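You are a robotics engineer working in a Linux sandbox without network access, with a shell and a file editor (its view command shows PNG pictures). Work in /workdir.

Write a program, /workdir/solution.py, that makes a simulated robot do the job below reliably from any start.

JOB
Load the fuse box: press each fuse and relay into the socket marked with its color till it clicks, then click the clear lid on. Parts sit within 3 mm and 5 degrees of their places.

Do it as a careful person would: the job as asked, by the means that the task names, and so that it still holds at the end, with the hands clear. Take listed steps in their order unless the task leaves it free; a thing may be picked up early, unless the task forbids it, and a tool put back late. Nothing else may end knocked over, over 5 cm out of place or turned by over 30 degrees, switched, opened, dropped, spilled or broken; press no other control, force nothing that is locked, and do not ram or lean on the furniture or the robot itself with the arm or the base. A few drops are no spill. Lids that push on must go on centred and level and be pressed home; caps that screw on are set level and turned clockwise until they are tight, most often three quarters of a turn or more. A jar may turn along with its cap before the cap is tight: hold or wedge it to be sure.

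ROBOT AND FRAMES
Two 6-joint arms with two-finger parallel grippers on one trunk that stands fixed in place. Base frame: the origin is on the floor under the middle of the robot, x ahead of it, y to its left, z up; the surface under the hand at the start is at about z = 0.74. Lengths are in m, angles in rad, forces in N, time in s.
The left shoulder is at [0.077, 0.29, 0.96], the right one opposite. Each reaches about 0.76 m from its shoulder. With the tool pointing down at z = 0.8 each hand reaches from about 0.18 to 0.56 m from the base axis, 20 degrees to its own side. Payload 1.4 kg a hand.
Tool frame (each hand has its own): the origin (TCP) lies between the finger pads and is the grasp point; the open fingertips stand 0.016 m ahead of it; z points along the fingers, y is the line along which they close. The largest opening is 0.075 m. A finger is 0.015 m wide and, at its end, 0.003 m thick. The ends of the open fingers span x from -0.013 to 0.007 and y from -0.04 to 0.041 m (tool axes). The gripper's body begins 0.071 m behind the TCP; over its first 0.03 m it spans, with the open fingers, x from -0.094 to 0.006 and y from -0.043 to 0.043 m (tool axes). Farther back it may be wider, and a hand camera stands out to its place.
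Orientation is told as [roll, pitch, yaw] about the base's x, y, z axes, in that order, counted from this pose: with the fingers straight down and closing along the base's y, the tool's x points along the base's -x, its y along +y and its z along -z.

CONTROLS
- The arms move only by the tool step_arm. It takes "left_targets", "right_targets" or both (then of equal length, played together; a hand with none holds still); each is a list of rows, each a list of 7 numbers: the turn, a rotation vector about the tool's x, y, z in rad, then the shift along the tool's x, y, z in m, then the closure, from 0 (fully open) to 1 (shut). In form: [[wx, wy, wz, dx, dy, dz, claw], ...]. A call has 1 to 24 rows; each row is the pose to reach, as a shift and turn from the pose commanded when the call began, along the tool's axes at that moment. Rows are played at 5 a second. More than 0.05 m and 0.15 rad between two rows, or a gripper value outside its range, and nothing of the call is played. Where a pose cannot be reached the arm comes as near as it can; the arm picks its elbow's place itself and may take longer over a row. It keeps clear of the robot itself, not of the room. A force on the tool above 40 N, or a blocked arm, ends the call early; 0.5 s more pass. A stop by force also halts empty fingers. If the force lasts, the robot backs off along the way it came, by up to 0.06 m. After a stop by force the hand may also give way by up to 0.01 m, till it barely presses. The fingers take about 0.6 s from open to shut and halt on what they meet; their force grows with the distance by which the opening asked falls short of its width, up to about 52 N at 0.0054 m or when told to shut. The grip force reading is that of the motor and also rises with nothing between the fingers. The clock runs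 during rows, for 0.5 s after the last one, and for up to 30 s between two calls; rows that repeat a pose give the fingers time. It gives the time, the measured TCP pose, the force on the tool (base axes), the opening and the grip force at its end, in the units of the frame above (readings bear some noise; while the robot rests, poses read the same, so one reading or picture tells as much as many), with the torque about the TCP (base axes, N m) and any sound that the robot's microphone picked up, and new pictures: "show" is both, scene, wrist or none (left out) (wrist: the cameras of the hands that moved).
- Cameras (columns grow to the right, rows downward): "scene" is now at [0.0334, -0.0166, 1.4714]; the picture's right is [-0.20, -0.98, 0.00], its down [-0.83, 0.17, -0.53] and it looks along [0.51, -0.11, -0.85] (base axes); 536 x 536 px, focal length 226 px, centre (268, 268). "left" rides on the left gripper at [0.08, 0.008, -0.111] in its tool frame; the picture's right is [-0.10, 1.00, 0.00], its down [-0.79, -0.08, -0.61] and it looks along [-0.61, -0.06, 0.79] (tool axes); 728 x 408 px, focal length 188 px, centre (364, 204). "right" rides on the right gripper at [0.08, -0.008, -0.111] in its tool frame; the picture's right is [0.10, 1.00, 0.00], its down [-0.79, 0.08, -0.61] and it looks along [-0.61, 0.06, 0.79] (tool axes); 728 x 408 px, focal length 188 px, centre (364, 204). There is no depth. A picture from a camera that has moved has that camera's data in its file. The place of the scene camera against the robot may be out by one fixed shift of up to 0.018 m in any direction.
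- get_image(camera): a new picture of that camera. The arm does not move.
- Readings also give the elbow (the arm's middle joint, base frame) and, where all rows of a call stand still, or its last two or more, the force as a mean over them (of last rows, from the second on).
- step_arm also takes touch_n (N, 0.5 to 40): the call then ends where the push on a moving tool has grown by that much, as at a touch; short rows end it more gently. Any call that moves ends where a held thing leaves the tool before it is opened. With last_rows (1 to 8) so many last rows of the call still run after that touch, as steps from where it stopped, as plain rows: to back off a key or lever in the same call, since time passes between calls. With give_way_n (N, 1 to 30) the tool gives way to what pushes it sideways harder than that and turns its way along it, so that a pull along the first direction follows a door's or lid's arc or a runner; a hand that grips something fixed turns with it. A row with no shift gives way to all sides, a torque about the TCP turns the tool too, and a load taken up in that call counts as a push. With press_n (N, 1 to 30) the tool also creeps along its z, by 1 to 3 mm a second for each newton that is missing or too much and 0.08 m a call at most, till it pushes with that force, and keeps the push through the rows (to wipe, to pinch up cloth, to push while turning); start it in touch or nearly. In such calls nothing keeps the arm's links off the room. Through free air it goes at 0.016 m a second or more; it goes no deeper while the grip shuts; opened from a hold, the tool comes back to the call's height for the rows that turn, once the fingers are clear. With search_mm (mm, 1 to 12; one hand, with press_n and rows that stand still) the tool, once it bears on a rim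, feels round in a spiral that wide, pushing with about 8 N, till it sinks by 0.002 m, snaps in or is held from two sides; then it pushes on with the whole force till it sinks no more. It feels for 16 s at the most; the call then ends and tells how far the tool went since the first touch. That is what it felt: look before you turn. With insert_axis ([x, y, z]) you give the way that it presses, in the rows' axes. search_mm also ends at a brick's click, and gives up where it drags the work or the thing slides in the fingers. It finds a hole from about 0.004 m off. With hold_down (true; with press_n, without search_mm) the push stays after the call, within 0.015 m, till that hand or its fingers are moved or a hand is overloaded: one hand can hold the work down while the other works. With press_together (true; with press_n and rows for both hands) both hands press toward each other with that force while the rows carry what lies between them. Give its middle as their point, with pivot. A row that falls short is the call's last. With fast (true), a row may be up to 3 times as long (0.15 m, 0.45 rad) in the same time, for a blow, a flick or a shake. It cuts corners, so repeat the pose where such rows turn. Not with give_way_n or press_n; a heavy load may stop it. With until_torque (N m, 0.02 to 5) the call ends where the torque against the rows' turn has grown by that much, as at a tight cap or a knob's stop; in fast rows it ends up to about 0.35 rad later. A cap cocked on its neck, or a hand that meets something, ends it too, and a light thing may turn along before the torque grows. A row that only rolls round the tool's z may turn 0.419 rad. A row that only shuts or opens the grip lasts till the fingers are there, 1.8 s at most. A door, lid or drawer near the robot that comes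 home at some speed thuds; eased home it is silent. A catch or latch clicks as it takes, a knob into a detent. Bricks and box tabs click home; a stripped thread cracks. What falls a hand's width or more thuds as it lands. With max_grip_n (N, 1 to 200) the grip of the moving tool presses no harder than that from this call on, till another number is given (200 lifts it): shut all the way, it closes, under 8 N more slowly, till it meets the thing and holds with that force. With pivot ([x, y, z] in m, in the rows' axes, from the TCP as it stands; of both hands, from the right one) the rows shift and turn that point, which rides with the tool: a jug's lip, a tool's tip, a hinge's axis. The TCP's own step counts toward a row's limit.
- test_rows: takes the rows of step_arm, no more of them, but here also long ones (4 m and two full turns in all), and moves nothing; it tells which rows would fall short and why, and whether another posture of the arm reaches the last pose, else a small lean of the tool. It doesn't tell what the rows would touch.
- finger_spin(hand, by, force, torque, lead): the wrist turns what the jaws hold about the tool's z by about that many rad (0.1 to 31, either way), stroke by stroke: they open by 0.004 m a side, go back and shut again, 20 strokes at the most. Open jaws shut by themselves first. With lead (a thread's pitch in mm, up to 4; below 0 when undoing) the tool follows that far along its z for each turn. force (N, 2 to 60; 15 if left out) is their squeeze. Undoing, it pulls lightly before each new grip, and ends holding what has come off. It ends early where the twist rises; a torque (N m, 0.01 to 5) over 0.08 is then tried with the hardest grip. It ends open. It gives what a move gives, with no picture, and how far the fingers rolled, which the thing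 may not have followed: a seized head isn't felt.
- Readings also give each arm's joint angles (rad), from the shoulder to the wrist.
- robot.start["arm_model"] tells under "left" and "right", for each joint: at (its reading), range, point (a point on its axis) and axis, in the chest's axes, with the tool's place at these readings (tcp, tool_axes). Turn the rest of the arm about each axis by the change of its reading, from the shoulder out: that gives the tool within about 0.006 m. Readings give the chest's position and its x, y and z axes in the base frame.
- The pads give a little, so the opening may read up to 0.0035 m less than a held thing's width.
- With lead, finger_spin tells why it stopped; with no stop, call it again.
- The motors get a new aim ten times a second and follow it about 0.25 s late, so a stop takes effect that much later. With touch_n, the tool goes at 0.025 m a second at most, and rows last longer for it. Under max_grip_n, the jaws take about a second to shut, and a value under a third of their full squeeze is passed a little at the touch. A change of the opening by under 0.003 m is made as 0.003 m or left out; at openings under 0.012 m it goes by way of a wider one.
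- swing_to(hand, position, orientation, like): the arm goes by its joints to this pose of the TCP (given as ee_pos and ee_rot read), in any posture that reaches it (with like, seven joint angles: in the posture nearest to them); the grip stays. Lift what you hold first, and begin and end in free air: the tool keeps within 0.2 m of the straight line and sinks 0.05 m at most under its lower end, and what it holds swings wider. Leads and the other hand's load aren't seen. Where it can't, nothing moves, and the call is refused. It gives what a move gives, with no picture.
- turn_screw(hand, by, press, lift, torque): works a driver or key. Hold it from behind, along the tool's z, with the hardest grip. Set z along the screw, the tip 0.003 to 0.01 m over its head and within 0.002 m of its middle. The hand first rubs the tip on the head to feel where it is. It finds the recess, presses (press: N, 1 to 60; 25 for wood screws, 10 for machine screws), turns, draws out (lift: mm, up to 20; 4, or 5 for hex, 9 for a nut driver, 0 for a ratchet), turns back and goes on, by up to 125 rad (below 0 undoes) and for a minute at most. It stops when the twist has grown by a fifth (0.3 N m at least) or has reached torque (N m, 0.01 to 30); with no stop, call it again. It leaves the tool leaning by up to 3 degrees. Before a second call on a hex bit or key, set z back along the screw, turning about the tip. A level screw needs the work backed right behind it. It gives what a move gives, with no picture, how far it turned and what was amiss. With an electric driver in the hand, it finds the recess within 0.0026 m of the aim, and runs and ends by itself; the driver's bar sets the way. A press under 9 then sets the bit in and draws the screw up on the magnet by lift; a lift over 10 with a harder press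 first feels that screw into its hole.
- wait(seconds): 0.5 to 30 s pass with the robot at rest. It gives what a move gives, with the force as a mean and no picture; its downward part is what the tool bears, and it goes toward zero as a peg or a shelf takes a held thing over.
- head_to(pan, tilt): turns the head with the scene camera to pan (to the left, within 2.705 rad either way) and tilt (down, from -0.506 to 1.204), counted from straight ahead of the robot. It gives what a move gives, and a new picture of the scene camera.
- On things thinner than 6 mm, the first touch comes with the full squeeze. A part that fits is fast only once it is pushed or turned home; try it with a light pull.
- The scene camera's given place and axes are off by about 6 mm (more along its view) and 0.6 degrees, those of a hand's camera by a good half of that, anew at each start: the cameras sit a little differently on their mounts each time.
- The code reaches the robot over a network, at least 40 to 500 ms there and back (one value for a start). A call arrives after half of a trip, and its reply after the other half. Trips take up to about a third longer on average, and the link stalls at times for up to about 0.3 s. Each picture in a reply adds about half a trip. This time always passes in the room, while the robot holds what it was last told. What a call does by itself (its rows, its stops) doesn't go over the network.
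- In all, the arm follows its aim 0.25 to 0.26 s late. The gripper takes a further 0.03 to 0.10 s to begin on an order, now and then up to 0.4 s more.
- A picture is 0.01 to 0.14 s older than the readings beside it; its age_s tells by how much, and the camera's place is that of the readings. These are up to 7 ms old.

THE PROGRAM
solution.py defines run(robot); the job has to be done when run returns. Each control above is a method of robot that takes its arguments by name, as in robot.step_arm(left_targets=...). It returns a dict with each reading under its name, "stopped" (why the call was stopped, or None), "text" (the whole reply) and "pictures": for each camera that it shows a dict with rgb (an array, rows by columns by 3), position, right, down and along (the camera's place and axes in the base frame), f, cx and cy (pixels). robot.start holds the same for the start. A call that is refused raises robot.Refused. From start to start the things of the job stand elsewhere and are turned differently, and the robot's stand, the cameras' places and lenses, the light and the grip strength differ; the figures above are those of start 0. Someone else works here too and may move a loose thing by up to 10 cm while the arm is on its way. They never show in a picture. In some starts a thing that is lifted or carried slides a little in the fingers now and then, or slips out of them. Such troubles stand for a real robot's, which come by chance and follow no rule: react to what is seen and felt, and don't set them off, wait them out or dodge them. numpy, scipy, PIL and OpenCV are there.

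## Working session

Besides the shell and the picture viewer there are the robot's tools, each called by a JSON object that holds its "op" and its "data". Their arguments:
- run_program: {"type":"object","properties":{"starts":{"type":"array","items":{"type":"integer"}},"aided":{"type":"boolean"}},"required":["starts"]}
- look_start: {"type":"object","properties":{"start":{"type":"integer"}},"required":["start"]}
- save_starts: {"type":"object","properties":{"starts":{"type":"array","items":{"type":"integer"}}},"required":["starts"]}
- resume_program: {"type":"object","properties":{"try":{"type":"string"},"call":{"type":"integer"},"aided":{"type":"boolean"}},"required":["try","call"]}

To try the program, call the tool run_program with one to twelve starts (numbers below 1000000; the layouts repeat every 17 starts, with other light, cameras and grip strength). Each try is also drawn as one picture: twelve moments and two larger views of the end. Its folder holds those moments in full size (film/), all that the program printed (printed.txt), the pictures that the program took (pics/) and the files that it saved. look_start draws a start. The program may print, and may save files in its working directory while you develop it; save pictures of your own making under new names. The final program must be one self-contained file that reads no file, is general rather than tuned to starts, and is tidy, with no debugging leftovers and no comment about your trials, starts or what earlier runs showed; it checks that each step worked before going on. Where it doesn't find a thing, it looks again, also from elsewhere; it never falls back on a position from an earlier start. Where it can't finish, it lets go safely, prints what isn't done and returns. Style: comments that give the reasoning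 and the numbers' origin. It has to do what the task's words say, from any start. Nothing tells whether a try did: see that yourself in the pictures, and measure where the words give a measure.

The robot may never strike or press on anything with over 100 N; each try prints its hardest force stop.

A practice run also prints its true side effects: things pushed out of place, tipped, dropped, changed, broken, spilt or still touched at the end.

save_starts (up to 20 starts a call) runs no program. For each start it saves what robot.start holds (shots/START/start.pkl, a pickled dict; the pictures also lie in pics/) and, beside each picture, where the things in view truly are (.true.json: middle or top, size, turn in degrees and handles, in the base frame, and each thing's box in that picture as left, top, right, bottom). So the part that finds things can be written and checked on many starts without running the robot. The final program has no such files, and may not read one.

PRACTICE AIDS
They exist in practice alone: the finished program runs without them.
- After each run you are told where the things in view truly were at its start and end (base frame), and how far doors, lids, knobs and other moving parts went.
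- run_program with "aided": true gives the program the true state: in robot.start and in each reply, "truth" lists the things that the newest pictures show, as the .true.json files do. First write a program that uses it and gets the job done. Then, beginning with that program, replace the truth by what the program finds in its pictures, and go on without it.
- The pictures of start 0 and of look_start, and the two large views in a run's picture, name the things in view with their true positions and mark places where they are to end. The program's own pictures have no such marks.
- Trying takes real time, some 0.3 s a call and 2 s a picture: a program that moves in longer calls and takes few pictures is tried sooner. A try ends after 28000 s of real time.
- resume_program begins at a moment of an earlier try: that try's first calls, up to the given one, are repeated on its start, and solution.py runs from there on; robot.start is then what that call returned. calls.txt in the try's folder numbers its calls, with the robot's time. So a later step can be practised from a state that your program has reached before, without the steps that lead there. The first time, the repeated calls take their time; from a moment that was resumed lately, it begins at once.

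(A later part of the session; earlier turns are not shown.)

```bash
cd /workdir && cat src/30_pictures.py src/35_parts.py
```

```text
# ---------------------------------------------------------------- pictures

RANDOM = np.random.default_rng(0)


class View:
    """One hand-camera picture; `camera` is its pose in the bench frame.

    `hands` are the robot's own shapes that may hide things, with poses in the camera's frame.
    """

    def __init__(self, picture, side):
        self.rgb, self.side = np.ascontiguousarray(picture["rgb"], np.uint8), side
        self.focal, self.centre = picture["f"], np.array([picture["cx"], picture["cy"]])
        self.size = np.array(self.rgb.shape[1::-1])
        self.camera, self.hands, self.cast = np.eye(4), [], np.zeros(2)

    @property
    def smooth(self):
        return cv2.GaussianBlur(self.rgb, (0, 0), 0.6).astype(np.float32)

    def pixels(self, points):
        """Pixel places of points in the camera's frame."""
        return points[..., :2] / np.maximum(points[..., 2:], 1e-3) * self.focal + self.centre

    def project(self, points):
        return self.pixels((points - self.camera[:3, 3]) @ self.camera[:3, :3])

    def sees(self, points, things=(), grow=0.003):
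        """Whether bench points are in the picture and hidden by no hand and none of the things."""
        spot = self.project(points)
        seen = ((spot > 5) & (spot < self.size - 5)).all(1)
        hands = [(self.camera @ frame, solid) for frame, solid in self.hands]
        for items, margin in ((hands, grow), (things, -0.0015)):
            seen[seen] = entries(self.camera[:3, 3], points[seen], items, margin) > 1
        return seen


def sample(image, pixels):
    """Bilinear samples (..., channels) of a float image; pixel centres lie at halves."""
    flat = pixels.reshape(-1, 2).astype(np.float32) - 0.5
    padded = np.vstack([flat, np.zeros((1024 - len(flat) % 1024, 2), np.float32)]).reshape(-1, 1024, 2)
    values = cv2.remap(image, padded, None, cv2.INTER_LINEAR, borderMode=cv2.BORDER_REPLICATE)
    return values.reshape(padded.shape[0] * 1024, -1)[:len(flat)].reshape(pixels.shape[:-1] + (-1,))


def maximise(score, start, spread, first=2000, rounds=8, crowd=400, elite=12):
    """Random search: scatter round the start, then ever closer round the best tries.

    `spread` is a matrix whose rows are the standard steps; `score` rates a stack of tries.
    """
    best = np.atleast_2d(start)
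    for k in range(rounds):
        count, width = (first, 1.0) if k == 0 else (crowd, 0.45 * 0.68 ** (k - 1))
        steps = RANDOM.normal(size=(count, len(spread))) @ spread
        tries = np.vstack([best, best[RANDOM.integers(len(best), size=count)] + width * steps])
        values = np.concatenate([score(tries[i:i + 2000]) for i in range(0, len(tries), 2000)])
        best = tries[np.argsort(-values)[:max(2, elite - k)]]
    return best[0], values.max()


def edge_pixels(view, thing, edges):
    """Where edges show for a pose in the camera's frame, with directions along and inward."""
    spot = view.pixels(apply(thing, edges.points))
    along = unit(view.pixels(apply(thing, edges.points + 1e-4 * edges.along)) - spot)
    across = np.c_[-along[:, 1], along[:, 0]]
    inside = view.pixels(apply(thing, edges.points + 1e-4 * edges.inward)) - spot
    return spot, along, across * np.sign((inside * across).sum(1))[:, None]


def edge_strength(image, blur):
    """For each pixel, the squared slope of the log colours along x, mixed, and along y."""
    logs = np.log(cv2.GaussianBlur(image, (0, 0), blur) + 20)
    dx, dy = (cv2.Sobel(logs, -1, *order, scale=blur / 8) for order in ((1, 0), (0, 1)))
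    return np.dstack([(dx * dx).sum(2), 2 * (dx * dy).sum(2), (dy * dy).sum(2)])


def align_edges(view, strength, thing, edges, covariance):
    """The pose, within its uncertainty, that lays the most edges on edges of the picture."""
    x, y = edge_pixels(view, thing, edges)[2].T
    facing = np.c_[x * x, x * y, y * y].astype(np.float32)
    spread = np.linalg.cholesky(covariance).T

    def score(steps):
        slopes = (sample(strength, view.pixels(apply(thing @ untwist(steps @ spread), edges.points))) * facing).sum(-1)
        return np.tanh(np.sqrt(np.maximum(slopes, 0)) / 0.25).mean(1) - 0.002 * (steps ** 2).sum(1)

    return thing @ untwist(maximise(score, np.zeros(6), 1.3 * np.eye(6), first=2000, crowd=200)[0] @ spread)


def measure_edges(view, image, thing, edges, reach):
    """Look for each edge within `reach` pixels of where a pose (in the camera's frame) puts it.

    Returns the offsets found (pixels, inward), their change with the pose's twist, and which
    edges showed clearly.
    """
    points = apply(thing, edges.points)
    spot, along, across = edge_pixels(view, thing, edges)
    steps = np.arange(-reach - 1.5, reach + 1.51, 0.25)
    lines = spot[:, None] + steps[:, None] * across[:, None]
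    profile = (sample(image, lines + 0.6 * along[:, None]) + sample(image, lines - 0.6 * along[:, None])) / 2
    # A step that only darkens the background is most likely a shadow, so it counts less.
    outer, inner = profile[:, :5].mean(1), profile[:, -5:].mean(1)
    step = inner - outer
    step -= 0.6 * (step * unit(outer)).sum(1, keepdims=True) * unit(outer)
    step = np.where(edges.contrast.any(1, keepdims=True), edges.contrast, step)
    slope = 4 * ndimage.gaussian_filter1d((profile * unit(step)[:, None]).sum(-1), 2, axis=1, order=1)
    peaks = (slope[:, 1:-1] >= slope[:, :-2]) & (slope[:, 1:-1] > slope[:, 2:])
    k = 1 + (peaks * slope[:, 1:-1] * np.exp(-0.5 * (steps[1:-1] / reach) ** 2)).argmax(1)
    before, top, after = (slope[np.arange(len(k)), k + d] for d in (-1, 0, 1))
    offset = steps[k] + 0.125 * (before - after) / np.minimum(before - 2 * top + after, -1e-6)
    clear = (top > 4) & (np.abs(offset) < reach)
    push = np.c_[across, -(across * points[:, :2]).sum(1) / points[:, 2]] * view.focal / points[:, 2:]
    push = push @ thing[:3, :3]
    return offset, np.c_[np.cross(edges.points, push), push], clear


def edge_system(offset, slope, clear, reach, noise):
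    """Boil edge offsets down to six unit-noise equations (rows, misfit) for the pose's twist.

    Blur and glare may fatten or thin a whole outline by some 0.3 pixels. That must not be
    taken for a change of distance, so it is an unknown of its own, and is eliminated.
    """
    weight = clear / (1 + (offset / (0.35 * reach)) ** 2) / noise
    system = np.c_[np.ones(len(offset)), slope, offset] * weight[:, None]
    root = np.linalg.qr(np.vstack([system, np.diag([1 / 0.3] + [1e-6] * 7)]), mode="r")
    return root[1:7, 1:7], root[1:7, 7]


def find_panel(view, image, panel, covariance, things):
    """The panel's pose in the camera's frame, sought within the given uncertainty; or None."""
    vague = np.sqrt(covariance[3:, 3:].trace()) > 0.04
    seen = view.sees(apply(view.camera @ panel, PANEL_SPOTS), things) | vague
    if seen.sum() < 40:
        return None
    # Logarithms turn shadows into offsets, which the local mean brightness then takes out.
    logs = np.log(cv2.GaussianBlur(image, (0, 0), 1.2) + 15)
    bright = logs.mean(2)
    logs -= (bright + cv2.GaussianBlur(bright, (0, 0), 8))[..., None] / 2
    wanted = np.log(PANEL_SPOT_COLOURS[seen] + 15).astype(np.float32)
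    wanted -= wanted.mean(1, keepdims=True) / 2
    wanted -= wanted.mean(0)

    def correlation(twists):
        colours = sample(logs, view.pixels(apply(panel @ untwist(twists), PANEL_SPOTS[seen])))
        colours -= colours.mean(1, keepdims=True)
        return (colours * wanted).sum((1, 2)) / (np.linalg.norm(colours, axis=(1, 2)) + 0.5)

    spread = np.linalg.cholesky(1.5 * covariance + np.diag([0.005] * 3 + [0.0015] * 3) ** 2).T
    best, _ = maximise(correlation, np.zeros(6), spread, first=60000 if vague else 1500, crowd=200)
    if vague:
        best, _ = maximise(correlation, best, np.diag([0.07] * 3 + [0.006] * 3), first=3000)
    edges = PANEL_EDGES[view.sees(apply(view.camera @ panel, PANEL_EDGES.points), things) | vague]
    panel = panel @ untwist(best)
    for reach in (3.0, 2.5, 2.0, 1.5, 1.5):
        offset, slope, clear = measure_edges(view, image, panel, edges, reach)
        rows, misfit = edge_system(offset, slope, clear, reach, 0.7)
        damped = np.vstack([rows, np.linalg.inv(spread).T])
        panel = panel @ untwist(np.linalg.lstsq(damped, np.r_[misfit, np.zeros(6)], rcond=None)[0])
    return panel if np.mean(clear & (np.abs(offset) < 0.8)) > 0.6 else None
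# ---------------------------------------------------------------- finding the parts

SPOT_STEP = 0.005


def chroma(rgb):
    """Two log colour ratios, which shade and shadow leave nearly alone."""
    red, green, blue = np.moveaxis(np.log(np.asarray(rgb, np.float32) + 12), -1, 0)
    return np.stack([red - green, blue - (red + green) / 2], -1)


def backdrops():
    """Where colours other than the mat's belong. The stops round the panel are brown."""
    marks = [(corners((-52, -35.4), (y - 12, y + 12), (-1, 0)), colour) for y, colour in zip(FUSE_ROWS, FUSE_COLOURS.values())]
    marks += [(corners((2.7, 50.4), (y - 18, y + 18), (-1, 0)), colour) for y, colour in zip(RELAY_ROWS, RELAY_COLOURS.values())]
    return [([(np.eye(4), Solid(piece, step=999))], colour) for piece, colour in marks + [
        (corners(*HOLDER), SURFACE_COLOURS["holder"]), (LEAFLET.points, PANEL_GREY),
        (corners((-79, 79), (-155, 155), (BOARD_Z, -34)), FUSE_COLOURS["brown"]),
        (corners((-68, 68), (-142, 142), (BOARD_Z, 0)), PANEL_GREY),
        (corners(*NAME_PLATE, (BOARD_Z - 1, BOARD_Z)), PANEL_GREY)]]


BACKDROPS, BOARD_ONLY = backdrops(), [(np.eye(4), Solid(corners(*BOARD), step=999))]


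def colour_evidence(view, points):
    """How much the pixels at which bench points show speak for (+1) or against (-1) each part, and for bare "metal"."""
    rgb = sample(view.smooth, view.project(points))
    seen, eye = chroma(rgb) - view.cast.astype(np.float32), view.camera[:3, 3]
    # Surfaces keep their chroma to about 0.035; grain adds to that in the dark, clipping in the glare.
    glare = np.clip((rgb.max(1) - 200) / 45, 0, 1)
    spread = (0.035 + (0.07 + 0.15 * glare ** 4) * norm(seen)) ** 2 + (2.5 / (rgb.mean(-1) + 5)) ** 2

    def likeness(colour, palest, deepest):
        full = chroma(colour)
        depth = np.clip(seen @ full / (full @ full + 1e-6), palest, deepest)
        return (1 + ((seen - depth[:, None] * full) ** 2).sum(1) / spread / 6) ** -3

    board, plain = np.isfinite(entries(eye, points, BOARD_ONLY, 0.001)), rgb.max(1) < 250
    backdrop = np.maximum(likeness(SURFACE_COLOURS["mat"], 0.8, 1.2), board * likeness(SURFACE_COLOURS["board"], 0.7, 1.3))
    for things, colour in BACKDROPS + [([(view.camera @ frame, solid) for frame, solid in view.hands], PANEL_GREY)]:
        there = np.isfinite(entries(eye, points, things, 0.002))
        if there.any():
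            backdrop, plain = np.maximum(backdrop, there * likeness(colour, 0.7, 1.3)), plain & ~there
    # Gloss and print make a part look paler than it is, and shade makes colourless things look warm.
    likes = {name: likeness(colour, 0.6 - 0.2 * glare, 1.4) for name, colour in (FUSE_COLOURS | RELAY_COLOURS).items()}
    likes["brown"] *= 1 - glare
    colourless, evidence = likeness(SURFACE_COLOURS["holder"], -0.1, 0.25), {}
    del likes["white"], likes["horn"]
    for name, own in (likes | {"metal": colourless}).items():
        rival = np.max([backdrop] + [like for like in likes.values() if like is not own], 0)
        evidence[name] = (own - rival) / (own + rival + 0.01)
        if name in likes:
            evidence[name] -= 0.5 * colourless / (colourless + own + rival + 0.01) + 0.01 / (own + rival + colourless + 0.01)
    evidence["metal"] -= 0.01 / (colourless + rival + 0.01)
    evidence["white"] = np.minimum(evidence["metal"], (rgb.max(1) - 70) / 70)
    evidence["horn"] = np.minimum(evidence["metal"], 1 - 1.3 * glare)
    # The lid turns the mat or the board under it bluer by 0.1 to 0.2.
    bare = np.where(board, chroma(SURFACE_COLOURS["board"])[1], chroma(SURFACE_COLOURS["mat"])[1])
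    evidence["clear"] = np.where(plain, np.tanh((seen[:, 1] - bare - 0.06) / 0.04), -0.3)
    return evidence


def sharpness(view, spots):
    """Pixels for each mm of table at the spots, 0 where they are hidden."""
    middle = view.project(spots)
    dx, dy = (view.project(spots + step) - middle for step in np.eye(3)[:2] * MM)
    scale = np.sqrt(np.abs(dx[:, 0] * dy[:, 1] - dx[:, 1] * dy[:, 0]))
    slant = unit(view.camera[:3, 3] - spots)[:, 2]
    return scale * (slant > 0.45) * view.sees(spots, [(np.eye(4), FIXTURES), (np.eye(4), LEAFLET)])


def ring(polygon, count):
    """Homogeneous points round a polygon, so many to each side."""
    polygon = np.c_[polygon, np.ones(len(polygon))]
    return np.linspace(polygon, np.roll(polygon, -1, 0), count, endpoint=False, axis=1).reshape(-1, 4)


class Sighting:
    """A picture's surroundings of a part, redrawn as if the camera had looked straight at it."""

    SIZE = 96
    # The outline of a box that is seen from its (+, +, +) side, and those of a fuse's blades.
    RING = ring([(1, 1, -1), (-1, 1, -1), (-1, 1, 1), (-1, -1, 1), (1, -1, 1), (1, -1, -1)], 6)
    BLADES = np.array([ring(np.array([(x + 4, 0, -23.3), (x - 4, 0, -23.3), (x - 4, 0, -10.8), (x + 4, 0, -10.8)]) * MM, 3)
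                       for x in (-8.15, 8.15)])

    def __init__(self, view, part, rough, things):
        self.part, self.eye, centre, square = part, view.camera[:3, 3], rough[:3, 3], (self.SIZE, self.SIZE)
        ahead, distance, step = unit(centre - self.eye), norm(centre - self.eye), (4.5 if part.kind == "lid" else 0.8) * MM
        right = unit(np.cross(view.camera[:3, 1], ahead))
        axes, focal = np.c_[right, np.cross(ahead, right), ahead], distance / step
        self.lens = np.array([[focal, 0, self.SIZE / 2], [0, focal, self.SIZE / 2], [0, 0, 1]]) @ inv(pose(axes, self.eye))[:3]
        v, u = grid(*[np.arange(self.SIZE) + 0.5 - self.SIZE / 2] * 2)
        rays = np.c_[u * step, v * step, 0 * u + distance] @ axes.T
        # A pixel tells nothing if something lies in front of where the part would be.
        level = np.where(rays[:, 2] * ahead[2] > 0, ahead[2] * distance / (rays[:, 2] + 1e-12), 1)
        depth = np.minimum(np.clip(level, 1 - 35 * step / distance, 1), entries(self.eye, self.eye + rays, [(rough, part.body)]))
        points = self.eye + rays * depth[:, None]
        self.seen = view.sees(points, things, 0.0007).reshape(square)
        self.rgb = sample(view.smooth, view.project(points)).reshape(*square, 3)
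        evidence = colour_evidence(view, points)
        self.own, self.metal = ((evidence[name].reshape(square) * self.seen).astype(np.float32) for name in (part.name, "metal"))
        # A part's colour ends at its outline, so a wide patch of that colour counts for half.
        patch = self.own - 0.5 * np.maximum(cv2.GaussianBlur(self.own, (0, 0), 12), 0)
        edges = edge_strength(self.rgb, 1.2)
        self.slope = np.sqrt(edges[..., 0] + edges[..., 2])
        ridges = edges * (self.seen / (ndimage.maximum_filter(self.slope, 5) ** 2 + 0.1 ** 2))[..., None]
        self.layers, self.blade_layers = (np.dstack([np.cumsum(layer, 1) - layer / 2, ridges]).astype(np.float32)
                                          for layer in (patch, np.maximum(self.metal, 0)))
        self.weight = min(view.focal * MM / ((centre - self.eye) @ view.camera[:3, 2]), 1.5) ** 1.5

    def pixels(self, points):
        spot = points @ self.lens[:, :3].T + self.lens[:, 3]
        return spot[..., :2] / spot[..., 2:]

    def rate(self, poses, nudges=np.zeros(2)):
        """Colour evidence inside the outlines of the body and of a fuse's blades, plus the edges on them."""
        signs = np.where(np.einsum("nji,nj->ni", poses[:, :3, :3], self.eye - poses[:, :3, 3]) < 0, -1, 1)
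        lenses = self.lens @ poses
        body = lenses * np.c_[signs * self.part.half, np.ones(len(poses))][:, None]
        total = self.enclosed(self.layers, body, self.RING[None], -signs.prod(1), nudges)
        if self.part.kind == "fuse":
            total = total + 0.5 * self.enclosed(self.blade_layers, lenses, self.BLADES, -signs[:, 1], nudges)
        return self.weight * total

    @staticmethod
    def enclosed(layers, lenses, rings, sense, nudges):
        """The first layer holds running sums, so a walk round a ring sums what is inside (Green's theorem)."""
        spots = (lenses.reshape(-1, 4) @ rings.reshape(-1, 4).T).reshape(len(lenses), 3, len(rings), -1).astype(np.float32)
        spots = np.moveaxis(spots[:, :2] / spots[:, 2:], 1, -1)
        step = np.roll(spots, -1, 2) - spots
        values, (du, dv) = sample(layers, spots + step / 2 + nudges[..., None, None, :]), np.moveaxis(step, -1, 0)
        ridge = (values[..., 1] * dv * dv - values[..., 2] * du * dv + values[..., 3] * du * du) / (np.hypot(du, dv) + 1e-6)
        return (4 * ridge + sense[:, None, None] * values[..., 0] * dv).sum((1, 2))

    def recentre(self, at, pixels):
        """Allow for an error of the camera's pose: shift the picture by about that many pixels to fit."""
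        nudges = np.stack(grid(*[np.linspace(-2, 2, 17)] * 2), -1)
        best = nudges[np.argmax(self.rate(at[None], nudges * pixels) - 15 * self.weight * norm(nudges) ** 2)]
        self.lens[:2] += np.outer(best * pixels, self.lens[2])

    def covered(self, points):
        mask = np.zeros(self.seen.shape, np.uint8)
        cv2.fillConvexPoly(mask, cv2.convexHull((16 * self.pixels(points) - 8).astype(np.int32)), 1, shift=4)
        return mask > 0

    def worth(self, at):
        """About what `rate` gives for a clear picture of the part at this pose."""
        return self.weight * (self.covered(apply(at, self.part.body.box)) & self.seen).sum()

    def printed(self, at):
        """Evidence for the print where a pose puts it: it is lighter or darker than the rest of its face."""
        total, bright = 0.0, np.log(self.rgb + 12).mean(2)
        for zone, face in self.part.prints:
            middle = apply(at, zone).mean(0)
            inside, around = (self.covered(apply(at, points)) & self.seen for points in (zone, face))
            if unit(self.eye - middle) @ unit(middle - at[:3, 3]) > 0.3 and min(inside.sum(), (around & ~inside).sum()) > 15:
                contrast = self.part.ink * (bright[inside].mean() - bright[around & ~inside].mean())
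                total += inside.sum() * (np.clip(contrast / 0.15, 0, 1) - 0.4)
        return self.weight * total

    def pinned(self, at):
        """Evidence for the pins where a pose puts them: colourless, with edges along their sides."""
        part, eye = self.part, apply(inv(at), self.eye[None])[0]
        body, marked = self.covered(apply(at, part.body.box)), np.zeros(self.seen.shape, bool)
        for pin in part.pins:
            marked |= self.covered(apply(at, pin))
        free = self.seen & ~ndimage.binary_dilation(body, iterations=2)
        if eye[2] < -part.half[2]:
            free |= self.seen & ndimage.binary_erosion(body, iterations=2)
        dv, du = np.gradient(cv2.GaussianBlur(marked.astype(np.float32), (0, 0), 0.7))
        ridge = (self.layers[..., 1] * du * du + self.layers[..., 2] * du * dv + self.layers[..., 3] * dv * dv) / (np.hypot(du, dv) + 1e-6)
        signs = np.tanh(self.slope / 0.25) - 0.4 + np.where(body, 0, 0.4 * self.metal + 0.15)
        return self.weight * np.array([(signs * marked)[free].sum(), 4 * (ridge - 0.2 * np.hypot(du, dv))[free].sum()])

    def detail(self, at):
        return self.printed(at) + self.pinned(at).sum() if self.part.pins else 0.0


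def sightings(part, rough, views, things, most=6):
    """The part's surroundings in the pictures that show it best."""
    probes = rough[:3, 3] + corners((-1, 0, 1), (-1, 0, 1), (0.4,)) * np.median(part.half) / MM
    scales = np.array([view.sees(probes, things).mean() ** 2 / max(apply(inv(view.camera), probes)[4, 2], 0.1)
                       / norm(view.camera[:3, 3] - probes[4]) for view in views])
    return [Sighting(views[i], part, rough, things) for i in np.argsort(-scales)[:most] if scales[i] > 0.1 * scales.max()]


def best_pose(seen, start, spread, **options):
    """The best resting pose within a spread (turns about, then shifts along the bench's axes) and its rating."""
    worth, box = sum(one.worth(start) for one in seen), seen[0].part.body.box * 0.85

    def placed(steps):
        moved = untwist(steps)
        return pose(moved[..., :3, :3] @ start[:3, :3], start[:3, 3] + moved[..., :3, 3])

    def score(steps):
        poses = placed(steps)
        points = apply(poses, box)
        lowest = (points[..., 2] - surface_height(points)).min(1) / MM
        # The body cannot sink into what it rests on, and it is seldom far above that.
        return sum(one.rate(poses) for one in seen) - worth * (0.06 * np.maximum(-lowest, 0) + 0.015 * np.maximum(lowest - 6, 0))

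    steps, value = maximise(score, np.zeros(6), np.diag(spread), **options)
    return placed(steps), value


def lay(part, at):
    """A pose squared up and set down on the surface under it."""
    axis = np.abs(at[2, :3]).argmax()
    up = at[:3, axis] * np.sign(at[2, axis])
    level = untwist(np.r_[unit(np.cross(up, UP)) * np.arccos(min(up[2], 1)), 0, 0, 0]) @ pose(at[:3, :3])
    return shift([*at[:2, 3], surface_height(at[None, :3, 3])[0] + part.half[axis]]) @ level


def fit_part(part, place, views, things, slack):
    """How a part lies at about this place: its pose, how well that fits (up to 1) and how sure its direction is.

    `slack` is how far (pixels of a sighting) the pictures may disagree.
    """
    seen, size = sightings(part, shift(place), views, things), np.median(part.half)
    if not seen:
        return shift(place), 0.0, 0.0
    rests = {"fuse": [turn(0, np.pi / 2), turn(0, np.pi), turn(1, np.pi / 2)], "relay": [turn(0, np.pi / 2)], "lid": [np.eye(4)]}
    tries = [best_pose(seen, lay(part, shift(place) @ rest), (0, 0, 2.5, size / 2, size / 2, 0), first=900, rounds=6, crowd=80, elite=7)
             for rest in rests[part.kind]]
    # A part may lean on an edge or on another part, but that has to fit clearly better.
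    starts = [best_pose(seen, start, np.r_[0.25, 0.25, 0.2, [size / 4] * 3], first=700, rounds=5, crowd=120)
              for start, _ in sorted(tries, key=lambda item: -item[1])[:2]]
    start = max(starts, key=lambda item: item[1])[0]
    seen = sightings(part, start, views, things) or seen
    for one in seen:
        one.recentre(start, slack)
    free, free_value = best_pose(seen, start, np.r_[[0.1] * 3, [size / 8] * 3], first=300, crowd=120)
    flat, flat_value = best_pose(seen, lay(part, free), (0, 0, 0.1, size / 8, size / 8, 0), first=100, rounds=5, crowd=60, elite=5)
    worth = sum(one.worth(free) for one in seen) + 300
    leaning = free_value - flat_value > 0.03 * worth
    at, lead = orient(part, free if leaning else flat, seen)
    return at, quality(at, seen) + min(0, max(free_value, flat_value) - sum(one.rate(at[None])[0] for one in seen)) / worth, lead


def fit_in_slot(part, slot, views, things, slack):
    """As `fit_part`, for a part that stands in a slot."""
    seen = sightings(part, slot, views, things)
    for one in seen:
        one.recentre(slot, slack)
    return slot, quality(slot, seen), np.inf


def quality(at, seen):
    """Near 1 for a part that shows clearly at this pose, below 0.3 where it is not."""
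    return sum(one.rate(at[None])[0] + 3 * one.printed(at) for one in seen) / (sum(one.worth(at) for one in seen) + 300)


def locate(part, places, views, things, slack):
    """The best fit at any of the places, or in a slot of the holder near one."""
    fits = [(None, 0.0, 0.0)]
    for place in places:
        slots = [shift([x * MM, y * MM, HOLDER_Z * MM + part.half[2]]) for x, y in HOLDER_SLOTS[part.kind]]
        slots = [slot for slot in slots if norm(slot[:2, 3] - place[:2]) < 0.012]
        fits += [fit_in_slot(part, slot, views, things, slack) for slot in slots]
        # A brown fuse is seen so poorly on the brown holder that a free fit could go anywhere.
        if not slots or (part.name != "brown" and fits[-1][1] < 0.5):
            fits.append(fit_part(part, place, views, things, slack))
    fits = [fit for fit in fits if fit[0] is None or clearance(fit[0][None, :3, 3], things) > 0.001]
    return sorted(fits, key=lambda fit: -fit[1])


def orient(part, at, seen):
    """Of the poses that look alike, the one that shows pins and print where they are, and its lead."""
    options = at @ part.lookalikes
    scores = np.array([sum(one.detail(option) for one in seen) for option in options])
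    tips = apply(options, part.tip)[:, 0]
    slots = np.array(HOLDER_SLOTS[part.kind] + [part.socket[:2, 3] / MM]) * MM
    slotted = (norm(tips[:, None, :2] - slots).min(1) < 0.005) & (np.abs(options[:, 0, 0]) > 0.9) & (options[:, 2, 2] > 0.9)
    scores += np.where(slotted, 150, -1e3 * (tips[:, 2] < surface_height(tips) - 0.006))
    best = scores.argmax()
    return options[best], scores[best] - scores[options[:, :3, 2] @ options[best, :3, 2] < 0.5].max(initial=-1e3)


def candidates(parts, views, spots, things):
    """For each part, the few places among the spots at which its colour shows in most pictures."""
    sums, weights = np.zeros((len(parts), len(spots))), np.full(len(spots), 0.2)
    for view in views:
        weight = np.minimum(sharpness(view, spots), 1) ** 2
        near = np.flatnonzero(weight > 0.05)
        near = near[view.sees(spots[near], things)]
        if len(near):
            evidence = colour_evidence(view, spots[near])
            sums[:, near] += weight[near] * (np.array([evidence[part.name] for part in parts]) + 1) / 2
            weights[near] += weight[near]
    places, cells = [], tuple(np.round((spots[:, :2] - spots[:, :2].min(0)) / SPOT_STEP).astype(int).T)
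    for part, share in zip(parts, sums / weights):
        chart = np.zeros(np.max(cells, 1) + 1)
        chart[cells] = share
        share = ndimage.gaussian_filter(chart, 0.6 * np.median(part.half) / SPOT_STEP, mode="constant")[cells]
        slots = [norm(spots[:, :2] - np.array(slot) * MM).argmin() for slot in HOLDER_SLOTS[part.kind]]
        found = [i for i in slots if share[i] > 0.2 and surface_height(spots[None, i])[0] == HOLDER_Z * MM]
        share[surface_height(spots) == HOLDER_Z * MM] *= 0.5       # there the brown fuse's colour is everywhere
        enough = max(0.6 * share.max(), 0.1)
        for _ in range(3):
            share[(norm(spots[:, None, :2] - spots[found, :2]) < 2 * part.half.max()).any(1)] = 0
            found += [share.argmax()] if share.max() > enough else []
        places.append(spots[found])
    return places
```

```bash
cd /workdir && cat src/40_calibration.py src/60_survey.py
```

```text
# ---------------------------------------------------------------- where everything truly is

SIDES = ("left", "right")


class Calibration:
    """Kalman filter over the arms' errors, the bench's place and the part being worked on.

    The readings come from the motors, so each true joint angle is taken as the reading plus
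    an offset, a sag with the gravity torque, play that gravity takes up, play that trails the
    last motion, and a small rest that changes as the joint moves. Every picture corrects all
    of it from the edges of the panel's marks, the board, the fingers and the part.
    """

    OFFSET, SAG, DROOP, TRAIL, MOUNT, REST, FOOT = (np.arange(6) + 6 * k for k in range(7))
    ARM = {"left": 0, "right": 42}
    BENCH, PANEL, PART = (np.arange(6) + k for k in (84, 90, 96))
    REST_SIGMA = np.array([2.0, 1.5, 1.5, 1.5, 2.0, 2.5]) * 1e-3
    PANEL_SIGMA = np.array([1e-4, 1e-4, 0.004, 0.0006, 0.0006, 1e-5])      # it is loose between stops

    def __init__(self, mounts, bench):
        arm = np.r_[[0.035] * 6, 1e-4, 0.003, 0.005, 0.02, 0.02, 0.02, 1e-4, 1e-4, 1e-4, [0.004] * 3,
                    [0.003] * 6, [0.006] * 3, [0.003, 0.003, 0.005], self.REST_SIGMA, [0.005] * 3, [0.004] * 3]
        self.sigma = np.r_[arm, arm, 0.001, 0.001, 0.06, 0.04, 0.09, 0.002, self.PANEL_SIGMA, [1e-4] * 6]
        self.state, self.covariance = np.zeros(len(self.sigma)), np.diag(self.sigma ** 2)
        self.mounts, self.rough_bench = mounts, bench
        self.q, self.trail = {}, {side: np.zeros(6) for side in SIDES}
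        self.part_frame, self.rough_part = "bench", np.eye(4)

    def follow(self, side, q):
        """Take up new joint readings."""
        travel = q - self.q.get(side, q)
        self.q[side] = q
        self.trail[side] = np.clip(self.trail[side] + travel / 0.004, -1, 1)
        self.fade(self.REST + self.ARM[side], np.exp(-np.abs(travel) / 0.1 - np.abs(travel).max() / 0.5))

    def fade(self, index, keep):
        """Let some of the state drift back toward its first, unknown condition."""
        scale = np.ones(len(self.state))
        scale[index] = keep
        self.state *= scale
        self.covariance = self.covariance * np.outer(scale, scale) + np.diag((1 - scale ** 2) * self.sigma ** 2)

    def track(self, frame, part, sigma):
        """Begin to estimate a part's pose, given in the frame that carries it."""
        self.part_frame, self.rough_part, self.sigma[self.PART] = frame, part, sigma
        self.fade(self.PART, 0)

    def joint_errors(self, side, q, trail, state):
        arm, load = state[..., self.ARM[side]:], gravity_load(q)
        return (arm[..., self.OFFSET] + arm[..., self.SAG] * load + arm[..., self.DROOP] * np.tanh(load / 0.1)
                + arm[..., self.TRAIL] * trail + arm[..., self.REST])

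    def frames(self, state=None):
        """Poses of the hands, cameras, panel and part in the bench frame."""
        state = self.state if state is None else state
        base = inv(self.rough_bench @ untwist(state[..., self.BENCH]))
        out = {"base": base, "bench": np.broadcast_to(np.eye(4), base.shape), "panel": untwist(state[..., self.PANEL])}
        for side, q in self.q.items():
            out[side + " base"] = (base @ shift(ARM_BASE[side]) @ untwist(state[..., self.FOOT + self.ARM[side]])
                                   @ shift(-ARM_BASE[side]))
            out[side] = out[side + " base"] @ forward(side, q + self.joint_errors(side, q, self.trail[side], state))
            out[side + " camera"] = out[side] @ self.mounts[side] @ untwist(state[..., self.MOUNT + self.ARM[side]])
        out["part"] = out[self.part_frame] @ self.rough_part @ untwist(state[..., self.PART])
        return out

    def relative(self, viewer, names, state):
        """Poses of frames as another frame sees them, with their twists' change with the state."""
        frames, out = self.frames(state + 1e-6 * np.vstack([0 * state, np.eye(len(state))])), {}
        for name in names:
            poses = inv(frames[viewer]) @ frames[name]
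            change = inv(poses[0]) @ poses[1:]
            out[name] = poses[0], np.c_[change[:, 2, 1], change[:, 0, 2], change[:, 1, 0], change[:, :3, 3]].T / 1e-6
        return out

    def solve(self, state, rows, misfit):
        """One Gauss-Newton step from `state` for measurements scaled to unit noise."""
        gain = self.covariance @ rows.T
        gain = np.linalg.solve(rows @ gain + np.eye(len(rows)), gain.T).T
        return self.state + gain @ (misfit + rows @ (state - self.state)), self.covariance - gain @ rows @ self.covariance

    def pulled(self, viewer, name, target):
        """The state that most cheaply shows a frame at a target pose; a start for the edge fit."""
        state, weight = self.state, 1 / np.array([0.002] * 3 + [0.0001] * 3)
        for _ in range(3):
            thing, change = self.relative(viewer, [name], state)[name]
            state, _ = self.solve(state, weight[:, None] * change, weight * twist(inv(thing) @ target))
        return state

    def spread(self, viewer, name):
        """A frame's pose as another frame sees it, and the covariance of its twist."""
        thing, change = self.relative(viewer, [name], self.state)[name]
        return thing, change @ self.covariance @ change.T + 1e-10 * np.eye(6)

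    def fit(self, views, state, shown, noise):
        """Fit the state to edges in pictures from one camera pose. `shown` names each frame's edges.

        Returns the share of each frame's edges that lie where they belong, and keeps the
        result if that is enough for one of them.
        """
        images, found = [view.rgb.astype(np.float32) for view in views], {}
        for reach in (2.5, 2.0, 1.5, 1.5):
            rows, misfit = [np.zeros((1, len(state)))], [[0.0]]
            for name, (thing, change) in self.relative(views[0].side + " camera", shown, state).items():
                offset, slope, clear = (np.concatenate(column) for column in zip(
                    *[measure_edges(view, image, thing, shown[name], reach) for view, image in zip(views, images)]))
                found[name] = np.mean(clear & (np.abs(offset) < 0.8))
                system = edge_system(offset, slope, clear, reach, noise)
                rows.append(system[0] @ change)
                misfit.append(system[1])
            state, covariance = self.solve(state, np.vstack(rows), np.concatenate(misfit))
        if max(found.values(), default=0) < 0.45:
            return {}
        self.state, self.covariance = state, (covariance + covariance.T) / 2
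        return found

    def fit_fingers(self, views):
        """Find how a camera sits on its mount: its open fingers are all that stays put in its pictures."""
        side = views[0].side
        strength = np.median([edge_strength(view.rgb.astype(np.float32), 1.2) for view in views], axis=0)
        hand, covariance = self.spread(side + " camera", side)
        hand = align_edges(views[0], strength, hand, FINGER_EDGES, 2 * covariance)
        return self.fit(views, self.pulled(side + " camera", side, hand), {side: FINGER_EDGES}, 1.5)

    def correct(self, view, things):
        """Correct the state from the panel and the bench in a picture."""
        camera, image, state = view.side + " camera", view.rgb.astype(np.float32), self.state

        def visible(name, edges):
            frames = self.frames(state)
            view.camera = frames[camera]
            edges = edges.outline((inv(frames[name]) @ view.camera)[:3, 3])
            return edges[view.sees(apply(frames[name], edges.points), things)]

        bench_edges = visible("bench", BENCH_EDGES)
        panel, (bench, covariance) = find_panel(view, image, *self.spread(camera, "panel"), things), self.spread(camera, "bench")
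        if panel is not None:
            state = self.pulled(camera, "panel", panel)
        elif np.sqrt(covariance[3:, 3:].trace()) > 0.015:
            return {}                    # too unsure to tell one edge from the next
        elif len(bench_edges.rows) > 30:
            state = self.pulled(camera, "bench", align_edges(view, edge_strength(image, 1.2), bench, bench_edges, covariance))
        shown = {"panel": visible("panel", PANEL_EDGES), "bench": visible("bench", BENCH_EDGES)}
        # Edges are good to about 0.3 pixels, but neighbours err together.
        return self.fit([view], state, {name: edges for name, edges in shown.items() if len(edges.rows) > 15}, 0.8)
# ---------------------------------------------------------------- surveying the table

def park(rig, side):
    if np.abs(rig.angles(side) - rig.PARKED[side]).max() > 0.1:
        rig.travel(side, rig.PARKED[side])


def calibrate(rig, side):
    """Look at the panel from at least four postures that differ widely; returns the pictures."""
    postures, views = [rig.PARKED[side]], []
    for _ in range(14):
        unsure = np.sqrt(rig.calibration.covariance.diagonal()[Calibration.BENCH[3:]])
        lost = unsure.max() > 0.02
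        target = RANDOM.normal(size=3) * unsure * (0.6 if len(postures) > 1 else 0)
        angles, _ = rig.viewpoints(side, target, (0.27, 0.36) if lost else (0.19, 0.34), (55 if lost else 35, 90), 9000)
        if not len(angles):
            continue
        novelty = norm((angles[:, None] - postures) * [2, 2, 1.5, 1, 1, 0.6]).min(1)
        postures.append(angles[novelty.argmax() if views else novelty.argmin()])
        rig.travel(side, postures[-1])
        view = rig.look(side)
        if view.found.get("panel", 0) > 0.55:
            views.append(view)
        if len(views) >= 4 and rig.calibration.fit_fingers(views):
            rig.frames = rig.calibration.frames()
            return views
    raise Setback(f"the {side} camera does not find the fuse panel")


def table_spots(rig, step=0.035):
    """Bench points that cover the table as far as the arms reach, at the height of a lying fuse."""
    x, y = grid(np.arange(-0.24, 0.3, step), np.arange(-0.52, 0.52, step))
    spots = np.c_[x, y, 0 * x]
    spots[:, 2] = surface_height(spots) + 0.006
    across = apply(inv(rig.frames["base"]), spots)[:, 1]
    return spots[(LEAFLET.distance(spots) > 0.005) & (across > -0.66) & (across < 0.43)]


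def cover(rig, side, spots, views, most, need=2.0):
    """Take pictures, the most useful first, till each spot has been seen well `need` times."""
    def worth(view):
        return np.clip((sharpness(view, spots) - 0.35) / 0.45, 0, 1)     # 0.8 px/mm shows a fuse's blades

    missing = need - sum(worth(view) for view in views)
    trial = View(rig.robot.start["pictures"][side], side)
    trial.hands, taken = rig.hands_in_view(side)[:1], []
    while len(taken) < most and (missing > 0.3).any():
        angles, cameras = rig.viewpoints(side, spots[missing > 0.3], (0.17, 0.33), (35, 90), 4000)
        gains = []
        for goal, trial.camera in zip(angles, cameras):
            gains.append(np.minimum(worth(trial), np.maximum(missing, 0) ** 2 / need).sum()
                         / (4 + np.abs(goal - rig.angles(side)).max()) * 4)
        if max(gains, default=0) < 0.02 * len(spots):
            break
        rig.travel(side, angles[np.argmax(gains)])
        taken.append(rig.look(side))
        missing = missing - worth(taken[-1])
    return taken


def colour_cast(views, spots):
    """A camera's colour cast, from the mat in its pictures."""
    mat = spots[spots[:, 2] < BOARD_Z * MM]
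    colours = np.vstack([sample(view.smooth, view.project(mat))[sharpness(view, mat) > 0.4] for view in views])
    return np.median(chroma(colours), 0) - chroma(SURFACE_COLOURS["mat"])


def find_parts(rig, parts, views):
    """Set the poses of the parts that the pictures show.

    The lid goes first, since through it the board looks as grey as a relay; white and brown go
    last, since glare gives other parts those colours.
    """
    spots, parts = table_spots(rig, SPOT_STEP), sorted(parts, key=lambda part: (part.name in ("white", "brown"), part.kind == "fuse"))
    for part in parts:
        part.pose = None
    for group in ([part for part in parts if part.kind == "lid"], [part for part in parts if part.kind != "lid"]):
        for part, places in zip(group, candidates(group, views, spots, rig.resting()) if group else []):
            at, fit, _ = locate(part, places, views, rig.occluders(), 1.5)[0]
            part.pose = at if fit > 0.12 else None


def survey(rig):
    """Calibrate both arms, picture the whole table and find the parts."""
    views = []
    park(rig, "left")
    for side in SIDES[::-1]:
        own = calibrate(rig, side)
        spots = table_spots(rig)
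        across = apply(inv(rig.frames["base"]), spots)[:, 1]
        own += cover(rig, side, spots[across < -0.1] if side == "right" else spots[across > -0.3], views + own, 6)
        rig.hands[side].cast[:] = colour_cast(own, spots)
        views += own
        park(rig, side)
    find_parts(rig, rig.loose, views)
    rig.unseen = []
    return views


def close_look(rig, side, part, earlier):
    """A picture of a resting part from close by, and from a direction unlike those of earlier ones."""
    place, size = part.pose[:3, 3], part.half.max()
    probes = place + corners((-1, 1), (-1, 1), (0.5,)) * size / MM
    trial = View(rig.robot.start["pictures"][side], side)
    trial.hands = rig.hands_in_view(side)
    for spare in (0.07, 0.2):
        angles, cameras = rig.viewpoints(side, place, 0.095 + size + np.array([0, spare]), (35, 85), 8000, 300)
        worths = []
        for goal, trial.camera in zip(angles, cameras):
            sight = trial.camera[:3, 3] - place
            novelty = min([norm(unit(view.camera[:3, 3] - place) - unit(sight)) for view in earlier] + [1.0])
            worths.append(trial.sees(probes, rig.occluders([part])).mean() ** 3 * (0.1 + novelty) / norm(sight)
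                          / (3 + np.abs(goal - rig.angles(side)).max()))
        if max(worths, default=0) > 0.1:
            rig.travel(side, angles[np.argmax(worths)])
            return rig.look(side)
    raise Setback(f"the {side} camera cannot get a view of the {part}")
```

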